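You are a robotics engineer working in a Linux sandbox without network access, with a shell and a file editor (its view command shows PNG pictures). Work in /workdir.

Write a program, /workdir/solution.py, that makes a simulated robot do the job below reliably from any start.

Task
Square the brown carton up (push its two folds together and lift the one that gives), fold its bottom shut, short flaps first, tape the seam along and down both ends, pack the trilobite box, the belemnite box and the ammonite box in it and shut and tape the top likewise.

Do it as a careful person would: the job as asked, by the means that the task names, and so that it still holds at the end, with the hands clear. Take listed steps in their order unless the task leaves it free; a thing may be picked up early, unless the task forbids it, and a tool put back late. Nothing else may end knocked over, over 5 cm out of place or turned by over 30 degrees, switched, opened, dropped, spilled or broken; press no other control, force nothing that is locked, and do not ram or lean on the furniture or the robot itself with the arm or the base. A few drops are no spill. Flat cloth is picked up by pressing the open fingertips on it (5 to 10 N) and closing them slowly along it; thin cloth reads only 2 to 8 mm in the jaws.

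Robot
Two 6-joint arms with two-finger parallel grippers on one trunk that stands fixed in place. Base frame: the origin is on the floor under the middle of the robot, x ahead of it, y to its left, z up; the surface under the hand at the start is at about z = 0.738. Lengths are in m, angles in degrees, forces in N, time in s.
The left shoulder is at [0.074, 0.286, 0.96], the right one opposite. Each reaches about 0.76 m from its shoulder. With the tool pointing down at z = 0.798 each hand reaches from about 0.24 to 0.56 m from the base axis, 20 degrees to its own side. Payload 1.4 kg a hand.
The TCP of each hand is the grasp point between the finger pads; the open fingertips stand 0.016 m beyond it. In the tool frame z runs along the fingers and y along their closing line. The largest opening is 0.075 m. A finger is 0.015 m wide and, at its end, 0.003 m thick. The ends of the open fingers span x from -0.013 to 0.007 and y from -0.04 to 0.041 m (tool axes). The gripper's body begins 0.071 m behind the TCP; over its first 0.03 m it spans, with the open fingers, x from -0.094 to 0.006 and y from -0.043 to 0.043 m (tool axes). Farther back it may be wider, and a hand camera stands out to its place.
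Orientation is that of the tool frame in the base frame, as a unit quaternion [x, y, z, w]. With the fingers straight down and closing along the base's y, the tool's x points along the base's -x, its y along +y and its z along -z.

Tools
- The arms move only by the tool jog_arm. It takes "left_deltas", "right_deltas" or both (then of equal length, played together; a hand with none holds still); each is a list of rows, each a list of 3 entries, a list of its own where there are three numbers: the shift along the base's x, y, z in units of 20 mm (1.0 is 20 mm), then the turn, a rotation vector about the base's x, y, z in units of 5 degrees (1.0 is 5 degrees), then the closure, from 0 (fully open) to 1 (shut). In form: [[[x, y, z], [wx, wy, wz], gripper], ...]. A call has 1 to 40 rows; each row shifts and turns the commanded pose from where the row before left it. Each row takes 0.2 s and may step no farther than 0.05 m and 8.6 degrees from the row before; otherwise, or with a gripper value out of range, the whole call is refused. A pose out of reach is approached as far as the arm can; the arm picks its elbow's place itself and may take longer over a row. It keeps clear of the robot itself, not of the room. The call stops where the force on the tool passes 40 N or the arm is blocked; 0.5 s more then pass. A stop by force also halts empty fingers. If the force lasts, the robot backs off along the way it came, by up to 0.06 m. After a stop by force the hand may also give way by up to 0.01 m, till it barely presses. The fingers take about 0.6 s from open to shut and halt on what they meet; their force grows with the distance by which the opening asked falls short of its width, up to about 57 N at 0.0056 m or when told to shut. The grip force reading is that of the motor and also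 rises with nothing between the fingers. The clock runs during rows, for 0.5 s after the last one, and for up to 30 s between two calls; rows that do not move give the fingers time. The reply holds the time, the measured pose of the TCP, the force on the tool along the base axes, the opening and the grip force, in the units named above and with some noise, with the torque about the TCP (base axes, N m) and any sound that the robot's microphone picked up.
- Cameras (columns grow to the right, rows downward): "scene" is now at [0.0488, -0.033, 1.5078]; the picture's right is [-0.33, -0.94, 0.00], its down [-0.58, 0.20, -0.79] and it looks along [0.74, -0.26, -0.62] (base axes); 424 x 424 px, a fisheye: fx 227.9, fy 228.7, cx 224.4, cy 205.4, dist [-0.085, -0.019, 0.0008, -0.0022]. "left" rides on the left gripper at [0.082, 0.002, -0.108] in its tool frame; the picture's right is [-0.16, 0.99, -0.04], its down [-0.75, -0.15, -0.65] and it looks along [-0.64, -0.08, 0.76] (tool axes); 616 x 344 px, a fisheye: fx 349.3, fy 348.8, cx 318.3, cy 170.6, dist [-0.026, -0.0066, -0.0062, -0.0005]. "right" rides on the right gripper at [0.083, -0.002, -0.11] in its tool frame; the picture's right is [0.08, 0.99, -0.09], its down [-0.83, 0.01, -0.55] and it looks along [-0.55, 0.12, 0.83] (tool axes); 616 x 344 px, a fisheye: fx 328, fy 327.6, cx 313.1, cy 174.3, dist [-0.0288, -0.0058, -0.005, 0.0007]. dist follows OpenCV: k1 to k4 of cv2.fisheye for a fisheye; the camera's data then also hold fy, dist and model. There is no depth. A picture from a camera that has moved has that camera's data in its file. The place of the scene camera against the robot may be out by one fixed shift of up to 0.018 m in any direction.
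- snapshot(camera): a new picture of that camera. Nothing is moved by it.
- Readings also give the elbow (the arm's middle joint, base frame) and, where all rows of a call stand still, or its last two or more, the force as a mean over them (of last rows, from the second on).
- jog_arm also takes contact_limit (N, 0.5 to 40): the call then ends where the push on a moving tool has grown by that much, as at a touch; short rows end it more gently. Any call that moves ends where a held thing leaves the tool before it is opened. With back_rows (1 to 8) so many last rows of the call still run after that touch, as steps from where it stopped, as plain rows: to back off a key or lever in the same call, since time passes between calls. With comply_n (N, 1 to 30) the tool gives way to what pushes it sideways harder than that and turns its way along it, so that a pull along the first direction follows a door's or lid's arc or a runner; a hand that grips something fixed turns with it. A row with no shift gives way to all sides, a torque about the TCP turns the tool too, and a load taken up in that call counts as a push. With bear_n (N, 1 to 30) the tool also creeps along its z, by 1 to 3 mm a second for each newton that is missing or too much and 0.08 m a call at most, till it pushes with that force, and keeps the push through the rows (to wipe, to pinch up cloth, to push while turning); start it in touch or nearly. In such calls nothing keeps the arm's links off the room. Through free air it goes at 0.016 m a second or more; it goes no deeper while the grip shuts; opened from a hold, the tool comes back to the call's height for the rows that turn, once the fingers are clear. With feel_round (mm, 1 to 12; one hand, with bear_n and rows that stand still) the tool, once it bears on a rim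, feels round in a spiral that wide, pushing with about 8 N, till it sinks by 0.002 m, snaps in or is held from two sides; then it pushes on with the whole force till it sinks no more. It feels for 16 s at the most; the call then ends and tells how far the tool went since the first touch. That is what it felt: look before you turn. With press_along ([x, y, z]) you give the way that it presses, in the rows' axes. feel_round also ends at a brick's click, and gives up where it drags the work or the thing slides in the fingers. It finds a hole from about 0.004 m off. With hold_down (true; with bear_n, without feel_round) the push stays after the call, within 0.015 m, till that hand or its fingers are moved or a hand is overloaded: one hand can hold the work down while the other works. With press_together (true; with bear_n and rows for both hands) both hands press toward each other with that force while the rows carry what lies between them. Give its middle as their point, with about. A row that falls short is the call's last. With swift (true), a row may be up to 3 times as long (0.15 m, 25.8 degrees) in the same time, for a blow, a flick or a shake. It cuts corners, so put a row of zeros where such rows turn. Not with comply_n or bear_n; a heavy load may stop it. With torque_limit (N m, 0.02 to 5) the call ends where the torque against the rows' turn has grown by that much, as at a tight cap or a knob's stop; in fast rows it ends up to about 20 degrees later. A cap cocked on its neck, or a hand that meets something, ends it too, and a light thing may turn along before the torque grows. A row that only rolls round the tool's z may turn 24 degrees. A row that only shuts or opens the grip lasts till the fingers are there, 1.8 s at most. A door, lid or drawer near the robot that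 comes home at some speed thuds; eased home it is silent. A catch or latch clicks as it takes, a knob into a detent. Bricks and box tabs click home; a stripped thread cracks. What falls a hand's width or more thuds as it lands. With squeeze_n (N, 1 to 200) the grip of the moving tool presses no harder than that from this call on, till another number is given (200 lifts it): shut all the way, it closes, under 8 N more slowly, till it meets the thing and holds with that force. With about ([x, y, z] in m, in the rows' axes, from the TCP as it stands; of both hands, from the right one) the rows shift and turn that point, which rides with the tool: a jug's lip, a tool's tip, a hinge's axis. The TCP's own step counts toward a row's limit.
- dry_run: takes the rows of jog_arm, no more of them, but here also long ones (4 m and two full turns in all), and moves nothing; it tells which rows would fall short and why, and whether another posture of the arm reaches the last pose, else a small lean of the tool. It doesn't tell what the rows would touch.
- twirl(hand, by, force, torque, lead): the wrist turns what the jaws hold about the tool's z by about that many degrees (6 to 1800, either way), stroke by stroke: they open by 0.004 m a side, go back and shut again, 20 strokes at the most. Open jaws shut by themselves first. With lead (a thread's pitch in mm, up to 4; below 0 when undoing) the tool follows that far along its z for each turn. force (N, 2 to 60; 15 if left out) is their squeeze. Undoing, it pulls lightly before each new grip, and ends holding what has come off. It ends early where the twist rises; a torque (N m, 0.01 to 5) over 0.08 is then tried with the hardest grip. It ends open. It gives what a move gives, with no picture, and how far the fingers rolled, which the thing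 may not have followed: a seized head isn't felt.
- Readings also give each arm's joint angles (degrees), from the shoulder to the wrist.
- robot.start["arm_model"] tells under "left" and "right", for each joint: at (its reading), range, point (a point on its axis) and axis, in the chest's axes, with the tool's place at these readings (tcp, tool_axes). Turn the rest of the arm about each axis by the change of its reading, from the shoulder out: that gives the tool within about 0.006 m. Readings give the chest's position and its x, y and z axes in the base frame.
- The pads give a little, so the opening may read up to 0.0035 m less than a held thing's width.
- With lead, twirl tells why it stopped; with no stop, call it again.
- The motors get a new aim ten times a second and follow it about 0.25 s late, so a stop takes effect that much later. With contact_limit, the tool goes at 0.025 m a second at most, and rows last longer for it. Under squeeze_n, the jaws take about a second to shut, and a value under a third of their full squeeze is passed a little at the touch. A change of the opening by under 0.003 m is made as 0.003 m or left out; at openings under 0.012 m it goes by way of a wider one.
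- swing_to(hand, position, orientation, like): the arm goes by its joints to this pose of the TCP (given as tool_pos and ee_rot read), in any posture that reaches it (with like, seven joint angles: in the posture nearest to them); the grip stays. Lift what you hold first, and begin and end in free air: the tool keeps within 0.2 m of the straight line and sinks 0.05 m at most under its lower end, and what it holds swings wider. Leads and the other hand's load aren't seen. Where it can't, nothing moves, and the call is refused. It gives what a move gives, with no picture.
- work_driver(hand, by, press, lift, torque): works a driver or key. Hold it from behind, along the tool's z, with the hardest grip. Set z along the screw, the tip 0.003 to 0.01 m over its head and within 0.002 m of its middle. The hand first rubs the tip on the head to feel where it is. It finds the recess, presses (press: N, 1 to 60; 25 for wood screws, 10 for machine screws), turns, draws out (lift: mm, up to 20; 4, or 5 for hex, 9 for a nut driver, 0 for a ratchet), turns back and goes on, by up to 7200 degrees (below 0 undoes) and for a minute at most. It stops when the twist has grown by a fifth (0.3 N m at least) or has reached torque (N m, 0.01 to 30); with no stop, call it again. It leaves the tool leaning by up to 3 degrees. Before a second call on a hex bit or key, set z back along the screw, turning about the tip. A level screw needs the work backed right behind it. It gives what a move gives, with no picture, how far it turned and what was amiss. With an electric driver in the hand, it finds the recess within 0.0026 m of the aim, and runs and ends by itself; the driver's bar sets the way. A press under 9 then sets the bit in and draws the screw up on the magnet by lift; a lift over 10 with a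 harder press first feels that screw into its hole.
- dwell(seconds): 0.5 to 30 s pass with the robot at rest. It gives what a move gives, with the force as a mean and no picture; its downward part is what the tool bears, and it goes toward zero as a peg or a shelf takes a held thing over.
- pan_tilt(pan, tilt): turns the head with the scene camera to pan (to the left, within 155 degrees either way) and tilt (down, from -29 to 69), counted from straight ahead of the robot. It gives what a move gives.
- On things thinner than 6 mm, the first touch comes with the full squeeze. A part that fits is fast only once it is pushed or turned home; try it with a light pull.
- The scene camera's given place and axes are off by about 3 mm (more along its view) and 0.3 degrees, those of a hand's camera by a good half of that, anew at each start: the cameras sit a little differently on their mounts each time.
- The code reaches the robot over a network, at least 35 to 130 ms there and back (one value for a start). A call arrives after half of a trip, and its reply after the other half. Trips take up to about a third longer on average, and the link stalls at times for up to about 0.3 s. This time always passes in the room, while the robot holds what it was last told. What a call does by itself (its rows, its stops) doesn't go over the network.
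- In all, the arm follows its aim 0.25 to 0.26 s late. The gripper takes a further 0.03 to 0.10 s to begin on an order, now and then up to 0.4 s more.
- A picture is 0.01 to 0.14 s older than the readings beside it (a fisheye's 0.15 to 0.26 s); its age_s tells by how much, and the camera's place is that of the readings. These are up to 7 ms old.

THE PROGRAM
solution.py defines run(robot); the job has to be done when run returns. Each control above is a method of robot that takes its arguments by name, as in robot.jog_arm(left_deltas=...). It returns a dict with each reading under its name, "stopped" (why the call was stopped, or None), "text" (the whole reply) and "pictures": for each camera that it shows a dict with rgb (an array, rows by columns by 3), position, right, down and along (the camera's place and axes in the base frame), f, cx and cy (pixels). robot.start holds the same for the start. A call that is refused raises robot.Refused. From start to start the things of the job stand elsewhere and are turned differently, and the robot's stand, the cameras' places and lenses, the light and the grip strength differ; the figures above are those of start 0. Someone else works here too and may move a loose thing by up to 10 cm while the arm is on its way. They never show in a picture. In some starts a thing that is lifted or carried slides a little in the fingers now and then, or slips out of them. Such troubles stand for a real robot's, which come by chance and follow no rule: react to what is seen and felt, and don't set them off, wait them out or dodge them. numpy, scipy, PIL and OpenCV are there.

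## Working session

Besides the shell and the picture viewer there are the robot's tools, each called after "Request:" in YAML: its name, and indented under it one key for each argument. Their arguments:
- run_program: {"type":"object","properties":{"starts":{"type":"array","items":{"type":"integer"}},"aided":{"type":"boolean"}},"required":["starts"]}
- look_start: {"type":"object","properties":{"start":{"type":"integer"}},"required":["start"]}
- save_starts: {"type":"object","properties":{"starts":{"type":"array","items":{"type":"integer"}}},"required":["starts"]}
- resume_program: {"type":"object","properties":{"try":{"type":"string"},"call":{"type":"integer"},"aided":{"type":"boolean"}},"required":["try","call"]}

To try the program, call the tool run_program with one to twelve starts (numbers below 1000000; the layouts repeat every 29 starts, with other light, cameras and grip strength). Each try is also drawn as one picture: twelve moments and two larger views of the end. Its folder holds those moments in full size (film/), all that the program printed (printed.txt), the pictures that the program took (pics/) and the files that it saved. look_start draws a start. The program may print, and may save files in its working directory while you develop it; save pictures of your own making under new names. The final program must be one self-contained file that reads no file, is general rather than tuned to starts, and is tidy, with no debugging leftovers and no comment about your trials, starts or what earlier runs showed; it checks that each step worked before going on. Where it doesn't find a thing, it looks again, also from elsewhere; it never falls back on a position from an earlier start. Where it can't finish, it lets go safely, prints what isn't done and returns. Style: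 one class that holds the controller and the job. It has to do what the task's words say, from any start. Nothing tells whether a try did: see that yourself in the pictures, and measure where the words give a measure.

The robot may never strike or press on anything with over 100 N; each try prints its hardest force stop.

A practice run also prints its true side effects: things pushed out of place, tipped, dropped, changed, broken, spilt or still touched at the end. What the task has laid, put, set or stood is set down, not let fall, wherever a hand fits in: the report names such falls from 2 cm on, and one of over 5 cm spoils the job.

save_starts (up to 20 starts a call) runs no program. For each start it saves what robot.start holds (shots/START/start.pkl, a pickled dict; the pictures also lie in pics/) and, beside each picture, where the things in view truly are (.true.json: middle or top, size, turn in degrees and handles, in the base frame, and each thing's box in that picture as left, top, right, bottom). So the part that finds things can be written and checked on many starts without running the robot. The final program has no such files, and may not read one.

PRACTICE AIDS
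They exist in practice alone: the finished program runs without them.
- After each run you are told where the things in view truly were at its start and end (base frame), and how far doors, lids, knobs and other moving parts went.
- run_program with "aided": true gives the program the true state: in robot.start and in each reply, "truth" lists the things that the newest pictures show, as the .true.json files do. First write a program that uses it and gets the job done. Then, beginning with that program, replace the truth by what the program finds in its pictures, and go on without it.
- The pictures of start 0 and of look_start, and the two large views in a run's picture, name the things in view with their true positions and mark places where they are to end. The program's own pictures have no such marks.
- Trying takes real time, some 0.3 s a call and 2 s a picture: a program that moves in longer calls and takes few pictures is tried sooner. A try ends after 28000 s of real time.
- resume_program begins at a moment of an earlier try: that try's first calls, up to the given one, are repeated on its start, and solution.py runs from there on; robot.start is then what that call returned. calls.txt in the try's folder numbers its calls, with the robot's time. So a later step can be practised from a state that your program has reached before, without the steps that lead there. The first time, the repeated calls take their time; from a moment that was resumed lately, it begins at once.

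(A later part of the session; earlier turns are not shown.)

```bash
cd /workdir && cat src/n_look.py src/o_carton.py
```

```text
    # ------------------------------------------------------------------ sight

    def look(self, camera="scene"):
        return self.prepare(camera, self.call("snapshot", camera=camera)["pictures"][camera])

    def prepare(self, camera, picture):
        """A view from where the camera truly is, in which the arms are marked."""
        view = dict(view_of(picture), camera=camera)
        if camera == "scene":
            view["position"] += self.sight
        else:
            p, axes = np.array(self.reading[camera + "_tool_pos"]), from_quaternion(self.reading[camera + "_ee_rot"])
            view["mount"], view["joints"] = ((view["position"] - p) @ axes, axes.T @ view["axes"]), self.joints(camera)
            self.set_camera(view)
        clear = 1 - silhouette(view, [(STAND[0] + y * Y, STAND[1], STAND[2] * [1, 0.1, 1])
                                      for y in np.arange(-0.42, 0.43, 0.07) if camera == "scene"])
        for hand in SIDE:
            centres, radii = self.balls(hand, *self.pose(hand), self.width(hand))
            limbs = np.linspace(centres[-1], [centres[-5], shoulder(hand) - 0.06 * Z], 12).reshape(-1, 3)
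            centres, radii = np.vstack([centres, limbs]), np.r_[radii, [0.038] * 24] + (0.005 if hand == camera else 0.012)
            ahead = (centres - view["position"]) @ view["axes"]
            for pixel, radius, q in zip(project(view, centres), radii, ahead):
                if q[2] > radius:
                    cv2.circle(clear, (int(pixel[0]), int(pixel[1])), int(view["focus"][0] * radius / np.linalg.norm(q)) + 1, 0, -1)
        view["clear"] = clear * (cv2.blur(view["rgb"].max(-1), (5, 5)) > 14)
        classify(view, self.table, self.brown if camera == "scene" else 0.35)
        return view

    def set_camera(self, view):
        p, axes = self.true_pose(view["camera"], view["joints"])
        view["position"], view["axes"] = p + axes @ (view["mount"][0] + self.bracket[view["camera"]]), axes @ view["mount"][1]

    def places(self, step=0.02, turns=range(0, 360, 15), near=None, reach=0.13):
        """Places to search: all over the table, or near one."""
        low, high = ([0.2, -0.85], [0.72, 0.42]) if near is None else (near[:2] - reach, near[:2] + reach)
        return grid(np.arange(low[0], high[0], step), np.arange(low[1], high[1], step), [self.table], turns)

    def spot_flat(self, view, near=None):
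        """The place of the flat carton's middle, and how well it matches."""
        face = grid(np.linspace(-0.1, 0.1, 4), np.linspace(-0.155, 0.155, 5), [0.01])
        places = self.places(0.025, range(-60, 120, 10)) if near is None else self.places(0.01, near[3] + np.arange(-6, 7, 3), near, 0.06)
        probes = [(view["card"], face), (view["card"], border(0.108, 0.163, 0.01))]
        place = search(view, probes + [(view["felt"], border(0.14, 0.19))], places)[0]
        return home_in(view, probes + [(1 - view["card"], border(0.122, 0.177, 0.01))], self.places(0.008, place[3] + np.arange(-6, 7, 3), place, 0.028))

    def spot_gun(self, view, near=None):
        """The place under the gun's middle, and how well it matches."""
        thing, lift = 1 - view["felt"], GUN_HEIGHT * Z
        handle = HANDLE + lift + grid(np.linspace(-0.052, 0.045, 6), [0], [0.008])
        around = np.vstack([handle[:5] + 0.034 * Y, handle[:5] - 0.034 * Y, handle[:1] - 0.03 * X, ring(ROLL + lift, 0.09)[[2, 3, 7, 8]]])
        probes = [(spread(view["red"], 3), handle), (thing, ring(ROLL + lift, 0.046)), (view["felt"], around)]
        place, score = home_in(view, probes, self.places(0.015, range(-60, 121, 10), near))
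        fitted = fit(view, (2 * thing - 1) * view["clear"], lambda p: placed(p + [0, 0, GUN_HEIGHT, 0], GUN), place, [0.004, 0.004, 0, 2])[0]
        return (fitted if np.linalg.norm(fitted[:2] - place[:2]) < 0.025 else place), score

    def spot_leaflet(self, view):
        across = np.linspace(-0.195, 0.195, 9)
        sides = grid([0.0, 0.02], [-0.23, 0.23], [0])
        return home_in(view, [(view["paper"], grid([0.005], across, [0.008])), (1 - view["felt"], grid([0.03], across, [0.09])),
                              (view["felt"], np.vstack([grid([-0.009], across, [0]), sides]))],
                       grid(np.arange(0.44, 0.86, 0.007), np.arange(-0.55, 0.2, 0.025), [self.table], range(-36, 37, 4)))

    def spot_board(self, view):
        lids = np.array(list(self.boxes.values()))[:, :2]
        start = np.r_[lids.mean(0), self.table, heading(np.linalg.svd(lids - lids.mean(0))[2][1])]
        others = silhouette(view, sum((self.obstacles[name] for name in ("carton", *self.boxes)), []))
        return fit(view, (1 - 2 * view["felt"]) * view["clear"] * (1 - spread(others, 3)), lambda p: placed(p, BOARD), start,
                   [0.003, 0.003, 0, 2])[0]

    def spot_boxes(self, view, centre, reach, step):
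        """The places of the lids at this height and their labels' lengths, by the boxes' names."""
        found = {}
        for place, length, tint in labels(view, centre, reach, step):
            likeness = {name: tint @ unit(colour) for name, colour in SPECIMENS.items()}
            name = max(likeness, key=likeness.get)
            if likeness[name] > max(0.06, 0.75 * np.linalg.norm(tint), found.get(name, [0])[0]):
                found[name] = likeness[name], place, length
        return {name: value[1:] for name, value in found.items()}

    def vantages(self, hand, target, count):
        """Poses, as unlike as may be, from which a hand's camera overlooks a target."""
        gaze = unit([-0.58, 0, 0.81])
        stances = STANCES[STANCES @ gaze @ Z < -0.72]
        poses = np.vstack([target - stances @ (CAMERA + distance * gaze) for distance in (0.32, 0.41)])
        stances = np.vstack([stances, stances])
        q = inverse(hand, poses, stances)
        able = np.nonzero((joint_margin(q) > 10) & (np.abs(q[:, [0, 5]]).max(1) < 65))[0]
        ease = self.ease(hand, poses[able] - 0.03 * Z, stances[able], TCP, (), opening=OPENING)
        able = able[ease > ease.max() - 0.1]
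        unlike = np.linalg.norm((q[able, None] - q[able]) * [1, 1, 1, 1, 1, 0.3], axis=-1)
        picks = [unlike.sum(1).argmax()]
        while len(picks) < count:
            picks.append(unlike[picks].min(0).argmax())
        return [(poses[i], stances[i]) for i in sorted(able[picks], key=lambda i: q[i, 4])]

    def calibrate(self, views, place):
        """Find the errors of both arms from their views of the flat carton; return its true place."""
        fixes = [(view, resect(view, place, self.spot_flat(view, place)[0])) for view in views]
        fixes = [(view, *fix) for view, fix in fixes if fix]
        if min(sum(fix[0]["camera"] == hand for fix in fixes) for hand in SIDE) < 2:
            return None
        spreads = np.r_[0.015, 0.015, 0.01, 3, ([0.8, 0.7, 0.7, 4, 1.2, 2] + [0.002] * 3 + [0.0013] * 3) * 2]

        def misfit(guess):
            values, misfits = guess * spreads, [guess]
            for hand, own in zip(SIDE, values[4:].reshape(2, 12)):
                home = shoulder(hand) + 0.25 * X
                self.offset[hand], self.shift[hand], self.bracket[hand] = own[:6], TCP, own[9:]
                self.shift[hand] = own[6:9] + home - self.true_pose(hand, inverse(hand, home, DOWN))[0]
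            for view, position, axes, firmness in fixes:
                self.set_camera(view)
                off = at(np.r_[place[:3], 0] + values[:4], position - place[:3]) - view["position"]
                misfits.append(firmness @ np.r_[off * 1000, turn_of(rot("z", values[3]) @ axes @ view["axes"].T)])
            return np.concatenate(misfits)

        guess = least_squares(misfit, np.zeros(len(spreads)), loss="soft_l1", f_scale=2.5, max_nfev=10, ftol=1e-3).x
        misfit(guess)
        return place + guess[:4] * spreads[:4]

    def take_stock(self, view):
        """Note where the things and the free felt are; False if something isn't seen."""
        place, score = self.spot_flat(view)
        gun, gun_score = self.spot_gun(view)
        boxes = self.spot_boxes(view, np.array([0.45, 0.0, self.table + BOARD_HEIGHT + BOX_HEIGHT]), 0.45, 0.0015)
        if score < 0.3 or gun_score < 0.4 or len(boxes) < len(SPECIMENS):
            return False
        self.brown = np.median(sample(view["tint"] @ [1, 0, -1], project(view, at(place, border(0.08, 0.12)))))
        classify(view, self.table, self.brown)
        self.set_carton(fit(view, (2 * view["card"] - 1) * view["clear"], lambda p: placed(p, FLAT), place, [0.003, 0.003, 0, 1])[0], FLAT)
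        self.set_gun(gun)
        for name, (lid, _) in boxes.items():
            self.set_box(name, lid)
        self.obstacles.update(table=placed([0, 0, self.table, 0], TABLE), board=placed(self.spot_board(view), BOARD),
                              leaflet=placed(self.spot_leaflet(view)[0], LEAFLET))
        movable = spread(silhouette(view, self.obstacles["carton"] + self.obstacles["gun"]
                                    + placed(gun, [([0.11, -0.03, 0.03], np.eye(3), [0.045, 0.03, 0.03])])), 7)
        self.backdrop = spread(view["card"] > 0.3, 3) * (1 - movable)
        felt = sample(np.maximum(view["felt"] * view["clear"], movable), project(view, MAP + self.table * Z)) > 0.2
        felt = cv2.medianBlur(felt.astype(np.uint8), 5)
        self.felt = (cv2.distanceTransform(felt, cv2.DIST_L2, 5) - cv2.distanceTransform(1 - felt, cv2.DIST_L2, 5)) * CELL
        return True

    def survey(self):
        """Find the things, and tie both arms and the scene camera to the flat carton."""
        for more, (pan, tilt) in enumerate(((-20, 58), (-10, 62), (-30, 54), (-15, 50))):
            self.rest(*SIDE, out=80 + 4 * more)
            self.call("pan_tilt", pan=pan, tilt=tilt)
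            scene, views = self.look(), []
            if not self.take_stock(scene):
                continue
            for hand in SIDE:
                for pose in self.vantages(hand, self.carton[:3], 4 + more):
                    self.travel({hand: pose}, TCP, pause=3)
                    views.append(self.look(hand))
                self.rest(hand)
            place = self.calibrate(views, self.carton) if self.track() < 0.008 else None
            if place is None:
                continue
            self.aim = {hand: (*self.pose(hand), TCP, TIP) for hand in SIDE}
            error, ray = place[:3] - ground(scene, project(scene, self.carton[:3]), place[2]), unit(place[:3] - scene["position"])
            self.table, self.sight = place[2], self.sight + error - ray * (error @ ray)
            scene["position"] += error - ray * (error @ ray)
            if self.take_stock(scene):
                slots = grid([-0.1, -0.08, -0.06, 0.06, 0.08, 0.1], [(LONG - SHORT) / 2], [0.012])
                return self.set_carton(min((place, place - [0, 0, 0, 180]), key=lambda own: sum(
                    sample((view["tint"][..., 0] - 0.5) * view["clear"], project(view, at(own, slots))).sum() for view in views)))
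        raise Trouble("the carton, the boxes and the tape gun were not all found")

    def set_carton(self, place, shape=None):
        self.carton, self.shape = np.array(place, float), shape or self.shape
        self.obstacles["carton"] = placed(self.carton, self.shape)

    def set_gun(self, place):
        self.gun, self.obstacles["gun"] = place, placed(place + [0, 0, GUN_HEIGHT, 0], GUN)

    def set_box(self, name, place):
        self.boxes[name], self.obstacles[name] = place, placed(place, BOX)

    def match(self, view, shape, place):
        """The place, near this one, at which a shape fits the card in a scene view, and how well."""
        others = sum((self.obstacles.get(name, []) for name in ("gun", "board", *self.boxes)), [])
        weights = np.minimum(2 * view["card"] - 1, 1 - self.backdrop) * view["clear"] * (1 - spread(silhouette(view, others), 5))
        for _ in range(3):
            before = place
            place, quality = fit(view, weights, lambda p: placed(p, shape), before, [0.008, 0.008, 0, 4])
            if np.linalg.norm(place[:2] - before[:2]) < 0.03:
                break
        return place, quality

    def track(self):
        """Look where the carton is; return how far that is from where it was thought to be."""
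        place, quality = self.match(self.look(), self.shape, self.carton)
        moved = apart(place, self.carton)
        self.set_carton(place)
        return moved

    def room(self, places, outline, *skip):
        """How far an outline at these places stays from the other things, and how far within the felt."""
        points = at_all(places, outline)
        boxes = [box for name, own in self.obstacles.items() if name not in ("table", *skip) for box in own]
        return (np.min([box_distance(points, box).min(1) for box in boxes], 0),
                sample(self.felt + 1, (points - MAP[0, 0])[..., 1::-1] / CELL).min(1) - 1)

    # ------------------------------------------------------------------ the carton between two fingertips

    def hug(self, half, *stops, trims=None, step=0.02, turn=6.0):
        """Lead both fingertips through stops: the place between them, the hands' axes, their gap to the card, their force."""
        return self.sweep({hand: [(at(place, 0, -side * (half + gap), trims[hand] if trims else 0), axes[hand],
                                   side * force * frame(place)[1][:, 1]) for place, axes, gap, force in stops]
                           for hand, side in SIDE.items()}, step=step, turn=turn)

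    def flank(self, half, place, axes):
        """Bring the shut fingertips beside the carton; False if it isn't where it was."""
        flat = self.grasp == "flat"
        self.closure = {hand: 1.0 for hand in SIDE}
        self.travel({hand: (at(place, 0, -side * (half + (0.011 if flat else 0.022)), 0.025 * flat), axes[hand])
                     for hand, side in SIDE.items()})
        if self.track() > (0.006 if flat else 0.014):
            return False
        if flat:
            self.feel_table()
        return True

    def feel_table(self):
        """Touch the felt with both fingertips, to learn their heights."""
        stops = {}
        for hand in SIDE:
            p, axes = self.aimed(hand, TIP)
            low = np.r_[p[:2], self.table + np.abs(axes[2, :2]) @ [0.006, 0.003]]
            stops[hand] = [(low + 0.006 * Z, axes), (low - 0.002 * Z, axes, -3 * Z)]
        self.sweep(stops, step=0.006)
        for hand in SIDE:
            self.shift[hand] = self.shift[hand] - np.clip(self.miss(hand)[2] - 0.001, -0.008, 0.008) * Z
        self.sweep({hand: own[:1] for hand, own in stops.items()})

    def plan_shove(self, goal):
        """Half the width, and the places and hands' axes on the way, of the squeeze that takes the carton nearest to a goal."""
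        way, (*size, height, _) = goal - self.carton, HUGS[self.grasp]
        t = np.linspace(0, 1, int(max(abs(way[3]) / 10, np.linalg.norm(way[:2]) / 0.025)) + 2)[:, None]
        outline = np.vstack([border(size[0] or TUBE, size[1], 0.008), CORNERS[1::2] * [size[0] or TUBE, size[1], 0.008]])
        places = max((self.carton + way * np.minimum(t * [k, k, 1, j], 1) for k, j in ((1, 1), (2.5, 1), (1, 2.5))),
                     key=lambda own: np.minimum(self.room(own, outline, "carton")[0], 0.02).sum())
        best = None
        for quarter in range(4):
            first, half = wrap(self.carton[3] + 90 * quarter), size[1 - quarter % 2]
            own = places + [0, 0, height, first - self.carton[3]]
            own = own[np.cumprod(np.abs(own[:, 3] - 10) < 66) > 0]
            if len(own) < 2 or not half:
                continue
            axes, eases = {}, {}
            for hand, side in SIDE.items():
                twist = own[:, 3:] + SQUEEZES[:, 0] - SQUEEZES[:, 4] * (own[:, 3:] - first)
                axes[hand], eases[hand] = squeeze_axes(side, twist, *SQUEEZES[:, 1:4].T), np.ones(twist.shape)
                for i, place in enumerate(own):
                    alive = eases[hand][i] > -0.1
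                    eases[hand][i:, alive] = np.minimum(eases[hand][i, alive], self.ease(
                        hand, at(place, 0, -side * (half + 0.002), 0.002), axes[hand][i, alive],
                        touch=("table", "carton", "board"), carton=placed(places[i], self.shape)))
            both = np.min([ease.max(1) for ease in eases.values()], 0)
            scores = t[:len(own), 0] * (1 + abs(way[3]) / 90) + 0.5 * both - 6 * lack(both, 0.2)
            last = scores[1:].argmax() + 1
            if best is None or scores[last] > best[0]:
                picks = {hand: np.argmax(np.minimum(eases[hand][last], 0.6) - np.abs(SQUEEZES[:, 1]) / 400
                                         + (axes[hand][0] * self.aim[hand][1]).sum((1, 2)) / 20) for hand in SIDE}
                best = scores[last], both[last], half, [(own[i], {hand: axes[hand][i, picks[hand]] for hand in SIDE}) for i in range(last + 1)]
        if best is None or best[1] < -0.1:
            raise Trouble("the carton is out of reach")
        return best[1:]

    def shove(self, goal, within=0.02):
        """Move and turn the carton on the table until it is at a place."""
        for _ in range(9):
            if apart(self.carton, goal) < within and abs(goal[3] - self.carton[3]) < 90:
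                return
            _, half, stops = self.plan_shove(goal)
            end = self.carton + stops[-1][0] - stops[0][0]
            if self.flank(half, *stops[0]):
                force, lift = HUGS[self.grasp][3], [0, 0, 0.006 * (self.grasp == "flat"), 0]
                self.hug(half, (*stops[0], 0.008, 0), (*stops[0], 0, 0), (*stops[0], 0, force), step=0.008)
                self.hug(half, *[(place + lift, axes, 0, force) for place, axes in stops], *[(*stops[-1], 0, force)] * 2,
                         (*stops[-1], 0, 0), (*stops[-1], 0.012, 0))
                self.set_carton(end)
                self.track()
        raise Trouble("the carton can't be brought into place")

    def choose_spot(self):
        """The place for the standing carton: near the ideal, with room to turn it and to swing it over."""
        places = self.places(0.01, [0])
        places[:, 3] = IDEAL[3]
        things, felt = self.room(places, np.vstack([ring(0.01 * Z, 0.125, 24), ring(0.01 * Z, 0.05), ring(0.12 * Z, 0.17, 16)]), "carton", "gun")
        return least(places, np.linalg.norm((places - IDEAL)[:, :2] * [1.3, 1], axis=1) + 4 * lack(things, 0.04) + 8 * lack(things, 0.02)
                     + 4 * lack(felt, 0.01))

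    def square_up(self):
        """Push the flat carton's folds together, lift the right one and bend it past square, so that it stays square."""
        places = self.places(0.01, self.spot[3] + np.arange(-10, 11, 5), self.spot, 0.2)
        things, felt = self.room(places, np.vstack([border(TUBE, 0.17, 0.008, 9), CORNERS[1::2] * [TUBE, 0.17, 0.008],
                                                    grid([-0.04, 0.04], [0.2], [0.008])]), "carton", "gun")
        goal = least(places, np.linalg.norm(places[:, :2] - at(self.spot, -0.03, -0.05, 0)[:2], axis=1) + np.abs(places[:, 3] - self.spot[3]) / 500
                     + 5 * lack(things, 0.025) + 4 * lack(felt, -0.03))
        self.park_gun(goal)
        self.grasp = "flat"
        for heights in ((0.003, 0.0075), (0.003, 0.0095), (0.002, 0.006), (0.0045, 0.0085), (0.002, 0.008), (0.0045, 0.011)) * 2:
            self.shove(goal, 0.025)
            if self.prise(dict(zip(SIDE, heights))):
                return self.overbend()
        raise Trouble("the carton doesn't open")

    def prise(self, heights):
        """Open the flat carton half way, with the fingertips at these heights on its folds; False if it stays flat."""
        place, half = self.carton, (LONG + SHORT) / 2
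        axes = {hand: self.stance(hand, at(place, grid([0], -side * (half + np.array([0.002, 0.011])), [0.006])),
                                  squeeze_axes(side, place[3], 0, 31 - 4 * side), touch=("table", "carton", "board"))[0]
                for hand, side in SIDE.items()}
        if not self.flank(half, place, axes):
            return False
        trims = dict(heights)
        for _ in range(4):
            self.hug(half, (place, axes, 0.009, 0), (place, axes, 0.009, 0), (place, axes, 0, 3), trims=trims, step=0.004)
            errors = {hand: self.pose(hand, TIP)[0][2] - self.table - heights[hand] for hand in SIDE}
            if max(map(abs, errors.values())) < 0.0011:
                break
            trims = {hand: trims[hand] - np.clip(errors[hand], -0.004, 0.004) for hand in SIDE}
        trims = {hand: trims[hand] - heights[hand] for hand in SIDE}
        self.set_carton(np.r_[at(place, 0, SHORT / 2, 0), place[3]], lying_carton(2))
        shut = self.span()
        self.unfold(axes, trims, (6, 12), (10, 22), (10, 22), (14, 19), (20, 13), (27, 10), (35, 8), (42, 7), (50, 6))
        if shut - self.span() > 0.018:
            self.unfold(axes, trims, *[(angle, 4) for angle in range(55, 96, 5)])
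            return True
        self.unfold(axes, trims, (20, 4), (2, 3))
        self.hug(half, (place + [0, 0, 0.008, 0], axes, 0.01, 0), (place + [0, 0, 0.03, 0], axes, 0.01, 0))
        self.set_carton(place, FLAT)
        self.track()
        return False

    def span(self):
        return np.linalg.norm(self.pose("left", TIP)[0] - self.pose("right", TIP)[0])

    def unfold(self, axes, trims, *stages):
        """Follow the right fold through these angles, while pushing the folds together with these forces."""
        stops = {hand: [] for hand in SIDE}
        for angle, force in stages:
            left, _, right, _ = at(self.carton, folds(angle))
            stops["left"].append((left + trims["left"] * Z, axes["left"], force * (unit(right - left) * [1, 1, 0] - 0.08 * Z)))
            stops["right"].append((right + trims["right"] * Z, axes["right"], force * unit(left - right)))
        self.sweep(stops)

    def overbend(self):
        """With the right hand alone, bend the opened carton on as far as it goes, and let it spring back."""
        place, (_, axes), hand = self.carton, frame(self.carton), self.aim["right"][1]

        def stop(angle, along, onward=0.0):
            wall = axes @ rot("x", -angle)
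            return (at(place, folds(angle)[2]), axes @ rot("x", -0.6 * np.clip(angle - 95, 0, 35)) @ axes.T @ hand,
                    wall @ [0, along, onward])

        self.move("right", stop(95, 4, 1))
        p, own = self.aimed("left", TIP)
        self.move("left", (p + axes @ [0, 0.012, 0.006], own), (p + axes @ [0, 0.025, 0.07], own), (p + axes @ [0, 0.12, 0.17], own))
        self.move("right", *[stop(angle, 4, 0.6) for angle in range(100, 131, 5)], *[stop(angle, 2.4, 1.4) for angle in (135, 140, 143, 146, 146)],
                  *[stop(angle, 1.5, 0.6) for angle in range(140, 95, -8)])
        self.nudge("right", 0.04 * Z, step=0.015)
        self.grasp = "lying"
        self.set_carton(np.r_[at(place, 0, -0.012, 0), place[3]], lying_carton(84))
        self.track()

    def turn_over(self, pivot, pitch, landing, shape):
        """Lift the carton by a pivot on its short walls, tip it so that it swings round, and set it down at the spot."""
        half = LONG / 2 + CARD

        def stances(way, angle):
            return {hand: rot("z", way) @ rot("y", angle) @ own for hand, own in holds.items()}

        for _ in range(4):
            start = np.r_[at(self.carton, pivot), self.carton[3]]
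            high, low = (self.spot + [0, 0, z, 0] for z in (np.hypot(landing, SHORT / 2) + 0.022, landing + 0.003))
            places, holds = np.array([start, np.r_[start[:2], high[2], start[3]], high, high, low]), {}
            pitches = np.array([0, 0, 0, pitch, pitch])
            for hand, side in SIDE.items():
                options = grid(range(-70, -9, 15), range(-20, 41, 15), (30, 40, 52), (-30, 0, 30))
                own = rot("y", options[:, 0]) @ squeeze_axes(side, side * options[:, 1], 0, *options[:, 2:].T)
                axes = (rot("z", places[:, 3]) @ rot("y", pitches))[:, None] @ own
                tips = at_all(places, np.array([-side * (half + 0.002) * Y]))
                walls = [placed(place, [(TCP, np.eye(3), np.array([0.15, half, 0.17]))]) for place in places]
                ease = np.min([self.ease(hand, *pose, carton=wall) for *pose, wall in zip(tips, axes, walls)], 0)
                holds[hand] = least(own, np.abs(options - [-55, 20, 40, 0]).sum(1) / 400 - np.minimum(ease, 0.6))
                self.note(hand, ease.max())
            if self.flank(half, start, stances(start[3], 0)):
                break
        else:
            raise Trouble("the carton doesn't keep its place")
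        stops = [(place, stances(place[3], angle)) for place, angle in zip(places, pitches)]
        self.hug(half, (*stops[0], 0, 0), (*stops[0], 0, 3), step=0.008)
        self.hug(half, *[(*stop, 0, 3) for stop in stops[1:4] + stops[3:4] * 4], step=0.012, turn=4)
        self.peek()
        self.hug(half, (*stops[4], 0, 3), (*stops[4], 0, 1), (*stops[4], 0, 0), (*stops[4], 0.025, 0), step=0.006)
        self.set_carton(self.spot, shape)
        self.track()

    def stand_on_top(self):
        """Tip the lying carton up, so that its bottom faces up."""
        self.turn_over([-0.036, -0.007, SHORT / 2 + CARD], 33, TUBE + 0.036, standing_carton(UPENDED, [0] * 4))
        self.grasp = "tube"

    def stand_upright(self):
        self.shove(self.spot, 0.03)
        self.turn_over([-0.004, 0, 0.054], 36, UPENDED + CARD - 0.054, standing_carton(UPRIGHT, [0] * 4))
        self.grasp = "upright"
```

```bash
cd /workdir && cat src/p_tape.py src/q_pack.py dev/dev3.py; cat dev/mk2.sh dev/re dev/py
```

```text
    # ------------------------------------------------------------------ flaps

    def plan_fold(self, height, face, flaps, hands, inward, offsets):
        """The hand, its axes, the point of its fingers' flank and the offset along the edge with which to press a flap down."""
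        normal, options = frame(self.carton)[1] @ FACES[face], []
        wanted = -np.cos(np.radians(inward)) * Z - np.sin(np.radians(inward)) * normal
        panels = placed(self.carton, standing_carton(height, flaps))
        del panels[list(FACES).index(face)]
        for hand in hands:
            for outward, point in FLANKS:
                off = np.degrees(np.arccos(np.clip(STANCES @ outward @ wanted, -1, 1)))
                fair = (off < 22) & (np.abs(STANCES @ unit(CORNER - point) @ normal) > 0.55)
                for offset in offsets:
                    ease = np.min([self.ease(hand, at(self.carton, flap_point(height, face, angle, FLAP, 0.003) + offset * Y), STANCES[fair],
                                             point, other=angle < 50 and self.aim[MATE[hand]], carton=panels) for angle in (0, 40, 80)], 0)
                    score = ease - 3 * lack(ease, 0.15) - off[fair] / 40 + (STANCES[fair] * self.aim[hand][1]).sum((1, 2)) / 30
                    options.append((score.max(), ease[score.argmax()], hand, STANCES[fair][score.argmax()], point, offset * Y))
        return max(options, key=lambda option: option[0])[1:]

    def reach_flap(self, height, face, flaps, *how):
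        """Bring a flank of the fingers onto a flap's edge; return the hand, its axes, that point and its offset."""
        self.set_carton(self.carton, standing_carton(height, flaps))
        for _ in range(3):
            _, hand, axes, point, offset = self.plan_fold(height, face, flaps, *how)
            edge = flap_point(height, face, 0, FLAP, 0.006) + offset
            self.closure[hand] = 1.0
            self.travel({hand: (at(self.carton, edge + 0.03 * Z), axes)}, point)
            if face == "far" or self.track() < 0.015:
                break
        self.move(hand, (at(self.carton, edge + 0.008 * Z), axes), point=point, step=0.012)
        return hand, axes, point, offset

    def bend(self, height, face, hold, angles, force, radius=FLAP, inward=0.0):
        """Stops that follow a flap through these angles while pressing down on it."""
        push = -force * Z - inward * frame(self.carton)[1] @ FACES[face]
        return [(at(self.carton, flap_point(height, face, angle, radius, CARD) + hold[3]), hold[1], push) for angle in angles]

    def crease_short(self, height, face, flaps):
        """Bend a short flap in past level; it springs back half way."""
        hand, axes, point, _ = hold = self.reach_flap(height, face, flaps, ["right"], 25, [0])
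        self.move(hand, *self.bend(height, face, hold, (8, 15, 22), 9, inward=1.5),
                  *[self.bend(height, face, hold, [angle], 4.3 / np.sin(np.radians(angle)))[0] for angle in range(30, 66, 7)], point=point)
        arm = (self.aimed(hand, CORNER)[0] - at(self.carton, flap_point(height, face, 0, 0))) @ frame(self.carton)[1]
        hold = hand, axes, CORNER, arm[0] * X
        self.move(hand, *self.bend(height, face, hold, range(73, 109, 7), 5.5, np.hypot(*arm[1:])), point=CORNER)
        p = self.aimed(hand, CORNER)[0]
        self.move(hand, *self.bend(height, face, hold, (95, 80, 65, 50), 0, np.hypot(*arm[1:])), (np.r_[p[:2], self.table + height + 0.1], axes), point=CORNER)

    def crease_long(self, height, face, flaps):
        """Bend a long flap in until it is level; it springs back half way. The right hand leaves the short flaps meanwhile."""
        how = (15, (0.04, 0.06, 0.08)) if face == "far" else (5, (0, 0.04))
        hand, axes, point, _ = hold = self.reach_flap(height, face, flaps, ["left"], *how)
        self.move(hand, *self.bend(height, face, hold, (8, 15, 22, 30, 38), 10, inward=1.5), point=point)
        if face == "far":
            p, own = self.aimed("right", TIP)
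            self.move("right", (p + 0.1 * Z, own), step=0.015)
            self.rest("right")
        self.move(hand, *self.bend(height, face, hold, range(45, 91, 7), 7), point=point)
        back = self.bend(height, face, hold, range(80, 35, -10), 0)
        self.move(hand, *back, (back[-1][0] + 0.05 * Z, axes), point=point)

    def fold_flaps(self, height):
        """Fold the upper flaps in, the short ones first."""
        self.shove(self.spot, 0.025)
        self.rest("left")
        self.crease_short(height, "left", [0, 0, 0, 0])
        self.crease_short(height, "right", [60, 0, 0, 0])
        self.set_carton(self.carton, standing_carton(height, [60, 60, 0, 0]))
        self.track()
        path = at(self.carton, [flap_point(height, "left", angle, 0.052, CARD) - 0.012 * X for angle in range(58, 107, 6)])
        axes = self.stance("right", path[[0, -1]], frame(self.carton)[1] @ squeeze_axes(1, 0, -3, 32, -90), CORNER,
                           carton=self.obstacles["carton"][2:4])[0]
        self.travel({"right": (path[0] + 0.06 * Z, axes)}, CORNER)
        self.move("right", (path[0] + 0.015 * Z, axes), *[(p, axes, -(1.4 + 0.6 * i) * Z) for i, p in enumerate(path[1:])],
                  point=CORNER, step=0.015)
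        self.peek()
        self.crease_long(height, "far", [90, 90, 0, 0])
        self.crease_long(height, "near", [90, 90, 0, 45])
        self.set_carton(self.carton, standing_carton(height, [88, 88, 45, 45]))
        self.rest("left", out=10)

    # ------------------------------------------------------------------ the tape gun

    def pick_up(self, hand, name, widths, weight, centre, balls, squeeze):
        """Shut the fingers on a thing and take its weight; False if their opening doesn't fit it."""
        self.settle(hand, tries=2)
        opening, (p, axes) = self.width(hand), self.aimed(hand)
        self.jaws(hand, 0, squeeze_n=squeeze)
        if not widths[0] < self.width(hand) < widths[1]:
            self.jaws(hand, opening)
            self.nudge(hand, 0.08 * Z)
            return False
        self.load[hand], self.cargo[hand] = (weight, (centre - p) @ axes), np.c_[(balls[:, :3] - p) @ axes, balls[:, 3]]
        del self.obstacles[name]
        return True

    def let_go(self, hand, opening):
        self.load[hand], self.cargo[hand] = (0.0, TCP), ()
        self.nudge(hand, TCP)
        self.jaws(hand, opening)

    def gun_pose(self, place, grip, above=0.0):
        return at(place, GRIPS[grip][1] + (GUN_HEIGHT + above) * Z), rot("z", place[3]) @ GRIPS[grip][0]

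    def find_gun(self):
        """Look for the gun from the hand, else from the head; return how far it is from where it was thought to be."""
        place, score = self.spot_gun(self.look("right"), self.gun)
        if score < 0.45 or apart(place, self.gun) > 0.04:
            for out in (80, 90, 70):
                self.rest("right", out=out)
                place, score = self.spot_gun(self.look())
                if score > 0.4:
                    break
            else:
                raise Trouble("the tape gun isn't to be seen")
        moved = apart(place, self.gun)
        self.set_gun(place)
        return moved

    def take_gun(self, grip):
        for _ in range(5):
            self.closure["right"] = 0.1
            self.travel({"right": self.gun_pose(self.gun, grip, 0.09)}, TCP, pause=1)
            self.find_gun()
            if np.linalg.norm(self.gun_pose(self.gun, grip, 0.09)[0] - self.aim["right"][0]) > 0.03:
                continue
            self.move("right", self.gun_pose(self.gun, grip, 0.05), self.gun_pose(self.gun, grip), point=TCP, step=0.018)
            middle = self.gun + [0, 0, GUN_HEIGHT, 0]
            if self.pick_up("right", "gun", (0.015, 0.03), GUN_WEIGHT, at(middle, 0.03 * X),
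                            np.c_[at(middle, GUN_BALLS[:, :3]), GUN_BALLS[:, 3]], 200):
                return self.nudge("right", 0.04 * Z, step=0.012)
        raise Trouble("the tape gun can't be picked up")

    def put_gun(self, place, grip):
        self.travel({"right": self.gun_pose(place, grip, 0.04)}, TCP)
        self.move("right", self.gun_pose(place, grip), point=TCP, step=0.008)
        self.let_go("right", 0.065)
        self.nudge("right", 0.09 * Z)
        self.set_gun(place)

    def park_gun(self, flat_spot):
        """Lay the gun out of the carton's way, turned so that the hand can take it for taping."""
        places = self.places(0.02, range(10, 81, 10), self.gun, 0.25)
        things = self.room(places, GUN_BALLS[:, :3] + 0.02 * Z, "gun")[0] - 0.02
        head, handle = (self.room(places, outline)[1] for outline in (np.vstack([ring(ROLL, 0.055), GUN_BALLS[-4:, :3]]), GUN_BALLS[:4, :3]))
        busy = [box for place in (self.carton, flat_spot) for box in placed(place, FLAT + [(-0.22 * Y, np.eye(3), np.array([0.08, 0.05, 0.1]))])]
        busy += placed(self.spot, [(-0.08 * Y, np.eye(3), np.array([0.13, 0.16, 0.1]))])
        clear = np.min([box_distance(at_all(places, GUN_BALLS[:, :3]), box) - GUN_BALLS[:, 3] for box in busy], (0, 2))
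        ease = np.min([self.ease("right", at_all(places, np.array([spot + (GUN_HEIGHT + above) * Z]))[:, 0], rot("z", places[:, 3]) @ own, TCP, gun=[])
                       for own, spot in GRIPS.values() for above in (0, 0.09)], 0)
        self.parking = least(places, np.linalg.norm((places - self.gun) * [1, 1, 0, 0.001], axis=1) + lack(ease, 0.5) + 3 * lack(ease, 0.2)
                             + 8 * (lack(things, 0.02) + lack(head, 0.02) + lack(handle, -0.03)) + 4 * lack(clear, 0.02))
        self.take_gun("carrying")
        self.gun_home = self.gun
        self.put_gun(self.parking, "carrying")

    def return_gun(self):
        for _ in range(3):
            self.take_gun("carrying")
            self.put_gun(self.gun_home, "carrying")
            if self.find_gun() < 0.03:
                return
        raise Trouble("the tape gun isn't back in its place")

    def lay_strip(self, height):
        """While the left hand holds the flaps down, tape up the right end and along the seam to past its middle."""
        self.take_gun("taping")
        own, spot = GRIPS["taping"]
        roller = (ROLLER + [-0.009, 0.003, 0] - spot) @ own

        def stop(y, z, pitch=90, push=TCP):
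            return (at(self.carton, 0, y, height + z), rot("z", self.carton[3] - 90) @ rot("y", pitch) @ rot("x", 90) @ own,
                    frame(self.carton)[1] @ push)

        def roll(*stops, step=0.008):
            self.move("right", *stops, point=roller, step=step, turn=3)
            return str(self.reading.get("heard"))

        self.travel({"right": stop(-0.17, 0)[:2]}, roller)
        self.track()
        seam = at(self.carton, 0, 0.07, height + 0.004)
        axes = self.stance("left", [seam, seam + 0.055 * Z], frame(self.carton)[1] @ squeeze_axes(-1, 20, 0, 55, -90), carton=[], opening=0.066)[0]
        self.closure["left"] = 0.12
        self.travel({"left": (seam + 0.065 * Z, axes)})
        self.move("left", (seam + 0.045 * Z, axes), (seam, axes, -18 * Z), step=0.007)
        roll(stop(-0.13, -0.052), step=0.015)
        self.settle("right", point=roller, within=0.003)
        self.peek()
        wall = roll(stop(-0.116, -0.052, 90, 6.5 * Y), stop(-0.116, -0.052, 90, 6.5 * Y), stop(-0.116, 0, 90, 6.5 * Y), step=0.006)
        roll(stop(-0.118, 0), stop(-0.118, 0.028), stop(-0.079, 0.028, 85), step=0.012)
        self.settle("right", point=roller, within=0.003)
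        roll(stop(-0.079, 0.016, 85, -7 * Z), step=0.005)
        self.peek()
        top = roll(stop(0.02, 0.016, 85, Y - 7 * Z), step=0.01)
        cut = roll(stop(0.02, 0.016, 85), stop(0.02, 0.03, 85), stop(-0.03, 0.13, 85), step=0.02)
        self.move("left", (seam, axes, -2 * Z))
        shut = self.miss("left")[2] < 0.01
        self.nudge("left", 0.05 * Z)
        self.set_carton(self.carton, standing_carton(height, [90] * 4))
        self.peek("left")
        self.rest("left", out=10)
        self.put_gun(self.parking, "taping")
        return wall, top, cut, shut

    def tape(self, height):
        """Tape the seam along and down both ends, with one strip from each end."""
        self.lay_strip(height)
        self.grasp = "tray" if height == UPENDED else "upright"
        self.set_carton(self.carton - [0, 0, 0, 180])
        self.shove(self.spot)
        self.rest("left", out=10)
        self.lay_strip(height)

    # ------------------------------------------------------------------ the boxes

    def hold_ease(self, hand, lids, opening, tilt=np.eye(3), **instead):
        """The ease of every hold on a box at each of these places."""
        turns = (tilt @ rot("z", lids[:, 3]))[:, None]
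        tips = lids[:, None, :3] + (turns @ HOLD_TIPS[..., None])[..., 0]
        touch = ("table", "board", "carton", *self.boxes)
        ease = np.minimum(self.ease(hand, tips, turns @ HOLD_AXES, touch=touch, opening=opening, **instead),
                          self.margin(hand, tips + 0.07 * Z, turns @ HOLD_AXES, TIP) / 15)
        return np.minimum(ease, 0.3 + ease / 4) - np.abs(HOLDS[:, 0]) / 70 - np.abs(HOLDS[:, 3]) * 3

    def slot(self, name):
        """A box's place in the carton, and its tilt as it goes in."""
        x, y, tilt = SLOTS[name]
        axes = frame(self.carton)[1]
        return np.r_[at(self.carton, x, y, 2 * CARD + BOX_HEIGHT + abs(tilt) / 2800), self.carton[3] + 90], axes @ rot("y", tilt) @ axes.T

    def plan_box(self, name):
        """The hand and hold for a box, its place as that hand takes it, and a place on the table if it can't go straight in."""
        lids, (slot, tilt) = self.boxes[name] + grid([0], [0], [0], [0, 180]), self.slot(name)
        takes = {hand: self.hold_ease(hand, lids, 0.056, **{name: []}) for hand in SIDE}
        puts = {hand: np.minimum(self.hold_ease(hand, slot[None], 0.05, tilt, **{name: []})[0] + 0.2,
                                 self.hold_ease(hand, slot[None] + [0, 0, 0.11, 0], 0.05, tilt, carton=[])[0]) - 9 * (HOLDS[:, 0] != 0)
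                for hand in SIDE}
        options = []
        for hand in SIDE:
            ease = np.minimum(takes[hand], puts[hand])
            half_turn, hold = np.unravel_index(ease.argmax(), ease.shape)
            options.append((ease.max() + 0.15, hand, hold, lids[half_turn], None))
        if max(option[0] for option in options) < 0.3:
            places = self.places(0.035, [0], self.carton, 0.4)
            things, felt = self.room(places, 0.01 * Z[None], name)
            places = places[(things > 0.08) & (felt > 0.05) & (places[:, 0] < 0.56)]
            places = places[np.argsort(np.linalg.norm(places[:, :2] - lids[0, :2] / 2 - [0.17, -0.08], axis=1))[:30]]
            places = (places[:, None] + grid([0], [0], [BOX_HEIGHT], range(0, 360, 30))).reshape(-1, 4)
            there = {hand: self.hold_ease(hand, places, 0.062, **{name: []}) for hand in SIDE}
            onward = np.max([np.minimum(there[hand], puts[hand]).max(1) for hand in SIDE], 0).reshape(-1, 2, 6).max(1)
            for hand in SIDE:
                ease = np.minimum(takes[hand][0], there[hand]), np.tile(onward, 2).reshape(-1, 1)
                ease = np.minimum(*ease) + sum(ease) / 20
                where, hold = np.unravel_index(ease.argmax(), ease.shape)
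                options.append((ease.max(), hand, hold, lids[0], places[where]))
        return max(options, key=lambda option: option[0])

    def box_pose(self, lid, hold, above=0.0, tilt=np.eye(3)):
        turn = tilt @ rot("z", lid[3])
        return lid[:3] + turn @ HOLD_TIPS[hold] + above * Z, turn @ HOLD_AXES[hold]

    def find_box(self, name):
        """Look for a box from the head, with the arms out of the way."""
        for out in (45, 80):
            self.rest(*SIDE, out=out)
            view = self.look()
            found = self.spot_boxes(view, np.array([0.45, -0.1, self.table + BOX_HEIGHT]), 0.55, 0.0015)
            for other in set(found) & set(self.boxes):
                lid = found[other][0]
                if box_distance(lid[:3] - 0.03 * Z, self.obstacles["board"][0]) < 0:
                    lid[:3] = ground(view, project(view, lid[:3]), lid[2] + BOARD_HEIGHT)
                self.set_box(other, lid)
            if name in found:
                return
        raise Trouble(f"the {name} box isn't to be seen")

    def take_box(self, name, hand, hold, lid):
        """Look at a box from close by and pick it up; False if that didn't work."""
        self.closure[hand] = 0.0
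        self.travel({hand: self.box_pose(lid, hold, 0.07)}, pause=2)
        seen = self.spot_boxes(self.look(hand), lid[:3], 0.08, 0.0007).get(name)
        if seen is None:
            self.find_box(name)
            return False
        place = np.r_[seen[0][:3], lid[3] + wrap(seen[0][3] - lid[3], 180)]
        self.set_box(name, place)
        if apart(place, lid) > 0.02:
            return False
        self.closure[hand] = 1 - 0.066 / OPENING
        self.move(hand, self.box_pose(place, hold, 0.03))
        self.settle(hand, tries=2)
        self.move(hand, self.box_pose(place, hold), step=0.01)
        balls = np.c_[at(place, grid([-0.024, 0.024], [-0.009, 0.009], [-0.018])), [0.018] * 4]
        if not self.pick_up(hand, name, (0.04, 0.058), BOX_WEIGHT, balls[:, :3].mean(0), balls, 25):
            return False
        self.nudge(hand, 0.05 * Z, step=0.015)
        return True

    def pack(self, name):
        """Set a box down in the carton, by way of the table if no hand can take it as it has to go in."""
        self.shove(self.spot, 0.035)
        for _ in range(8):
            _, hand, hold, lid, relay = self.plan_box(name)
            self.rest(MATE[hand])
            if not self.take_box(name, hand, hold, lid):
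                continue
            if relay is not None:
                self.travel({hand: self.box_pose(relay, hold, 0.04)})
                self.move(hand, self.box_pose(relay, hold), step=0.01)
                self.let_go(hand, 0.07)
                self.nudge(hand, 0.06 * Z)
                self.set_box(name, relay)
                continue
            self.track()
            slot, tilt = self.slot(name)
            inward = frame(self.carton)[1] @ [-0.6 * SLOTS[name][0], -0.1 * SLOTS[name][1], 0]
            p, axes = self.box_pose(slot, hold, 0, tilt)
            self.travel({hand: (p + inward + 0.18 * Z, axes)})
            self.settle(hand, within=0.003, tries=2)
            self.move(hand, (p + inward / 2 + 0.1 * Z, axes), (p + 0.045 * Z, axes), step=0.02)
            self.peek(hand)
            self.move(hand, (p, axes, -Z), step=0.008)
            self.let_go(hand, self.width(hand) + 0.008)
            self.move(hand, (p + 0.03 * tilt @ Z, axes), (p + inward / 2 + 0.1 * Z, axes), (p + inward + 0.16 * Z, axes), step=0.02)
            self.peek(hand)
            del self.boxes[name]
            return
        raise Trouble(f"the {name} box can't be packed")

    def peek(self, camera="scene"):
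        pass

    def note(self, *what):
        pass

    # ------------------------------------------------------------------ the job

    def steps(self):
        return [("finding the things", self.survey),
                ("choosing a spot", lambda: setattr(self, "spot", self.choose_spot())),
                ("squaring the carton up", self.square_up),
                ("turning its bottom up", self.stand_on_top),
                ("folding the bottom", lambda: self.fold_flaps(UPENDED)),
                ("taping the bottom", lambda: self.tape(UPENDED)),
                ("standing the carton upright", self.stand_upright),
                *[(f"packing the {name} box", lambda name=name: self.pack(name)) for name in SPECIMENS],
                ("folding the top", lambda: self.fold_flaps(UPRIGHT)),
                ("taping the top", lambda: self.tape(UPRIGHT)),
                ("putting the tape gun back", self.return_gun)]


import pickle, glob, time, sys
A=np.array
def r3(v,n=3): return str(np.round(np.asarray(v,float),n).tolist()).replace('.0,',',').replace('.0]',']').replace(', ',',').replace('-0,','0,').replace('-0]','0]')
def mm(p): p=A(p,float); return r3(np.r_[p[:3]*1e3,p[3:]],0)
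class Dev(Packer):
    SKIP=('robot','reading','logf','recf')
    def __init__(s,robot,run=None,n=None):
        s.n=0; s.truth={}; s.extra=''
        super().__init__(robot)
        if run: s.__dict__.update(pickle.load(open(glob.glob(f'/workdir/runs/{run}*/st/{n}.pkl')[0],'rb')))
        s.logf=open('log.txt','w'); import os; os.makedirs('st',exist_ok=True)
        for t in robot.start.get('truth') or []: s.truth[t['name']]=t
    def log(s,*a): print(*a,file=s.logf,flush=True)
    def where(s):
        f=sys._getframe(2); o=[]
        while f:
            if f.f_code.co_name not in('call','play','look','run','<module>','wrapped') and 'self' in f.f_locals and f.f_locals['self'] is s: o.append(f.f_code.co_name)
            f=f.f_back
        return '<'.join(o[:2])
    def call(s,name,**a):
        r=super().call(name,**a); s.n+=1
        for t in r.get('truth') or []: s.truth[t['name']]=t
        if name in('snapshot','dwell'):
            st={k:v for k,v in s.__dict__.items() if k not in s.SKIP}
            if name=='snapshot':
                c=a['camera']; d=r['pictures'][c]; st['shot']=(c,d,{k:v for k,v in s.reading.items() if k not in('pictures','text','truth')},s.where())
                cv2.imwrite(f'v{s.n:03d}_{c}.png',d['rgb'][...,::-1]); s.log('  #',s.n,c,s.where(),s.change())
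            pickle.dump(st,open(f'st/{s.n}.pkl','wb'))
        if name=='jog_arm':
            ex=' '.join(k[:24]+':'+str(v)[:60] for k,v in r.items() if not k.startswith(('left_','right_','chest','head','left joints','right joints')) and k not in('t','text','truth','pictures','stopped') and v and 'so far' not in k)
            s.extra=('STOP '+r['stopped'][10:110] if r['stopped'] else '')+ex
        return r
    def play(s,paths,**o):
        aims={h:p[-1] for h,p in paths.items()}; warn={}
        for h,p in paths.items():
            P,R=A([a[0] for a in p]),A([a[1] for a in p]); m=s.margin(h,P,R).min()
            if m<0: warn[h[0]+':MARGIN']=round(m)
            for k,g in s.gaps(h,P,R,max(s.width(h)*bool(s.load[h][0]),(1-s.closure[h])*.075),len(paths)==1 and s.aim[MATE[h]],('table','carton','gun')).items():
                if g.min()<0 and (k!='carton' or 'travel' in s.where()): warn[h[0]+':'+k]=round(g.min()*1e3)
        ok=super().play(paths,**o)
        if warn: s.extra+=' NEAR '+str(warn)
        s.log(s.n,f"t{s.reading['t']:.0f}",s.where(),' | '.join(f"{h[0]} {mm(s.pose(h,a[3])[0])} e{mm(s.pose(h,a[3])[0]-a[0]-a[1]@a[3])} w{s.width(h)*1e3:.0f} q{r3(s.joints(h),0)}" for h,a in aims.items()),s.extra+s.change())
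        return ok
    def true_carton(s):
        T=s.truth; c=T['brown carton']; m=(A(c['centre'])+T['brown carton back wall']['centre'])/2 if 'brown carton back wall' in T else A(c['centre'])
        return np.r_[m,wrap(c['yaw']+90),c['tilt']]
    def change(s):
        T=s.truth
        if 'brown carton' not in T: return ''
        now={'C':mm(s.true_carton()),**{''.join(w[0] for w in k.split()[2:]):'%.0f'%(t['now']+1e-3) for k,t in T.items() if 'now' in t and 'back wall' not in k and 'right wall' not in k}}
        now.update({k.split()[-1][:3] if 'box' not in k else k[:3]:mm(np.r_[t['centre'],t.get('yaw',0),t.get('tilt',0)]) for k,t in T.items() if 'brown' not in k and 'centre' in t})
        now={k:v.replace('-0','0') for k,v in now.items()}; old=getattr(s,'shown',now); s.shown=now
        return ''.join(f' {k}={v}' for k,v in now.items() if old.get(k,v)!=v)
def traced(*names):
    def short(v):
        if isinstance(v,dict): return '{'+' '.join(f'{k[:4]}:{short(x)}' for k,x in v.items())+'}' if 'rgb' not in v else 'view'
        if isinstance(v,np.ndarray): return mm(v) if v.ndim==1 and len(v)>2 else 'z'+r3(v[:,2],2)+'x'+r3(v[:,0],2) if v.shape==(3,3) else r3(v) if v.size<3 else '..'
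        if isinstance(v,(tuple,list)): return '('+' '.join(map(short,v[:6]))+')'
        return '%.3g'%v if isinstance(v,(float,np.floating)) else str(v)[:12]
    for name in names:
        def make(name):
            def wrapped(s,*a,**k):
                t=time.process_time(); r=getattr(Packer,name)(s,*a,**k); t=time.process_time()-t
                s.log('!',name,short(r),'%.1fs'%t if t>.5 else ''); return r
            return wrapped
        setattr(Dev,name,make(name))
#!/bin/bash
cd /workdir; (cat src/*.py dev/dev3.py; cat) > solution.py; python3 -c "import solution"
#!/bin/bash
cd /workdir; sed -n '/^traced(/,$p' solution.py > /tmp/body.py && dev/mk2.sh < /tmp/body.py
#!/bin/bash
cd /workdir; PYTHONPATH=$PYTHONPATH:/workdir/dev OMP_NUM_THREADS=1 OPENBLAS_NUM_THREADS=1 python3 "$@"
```

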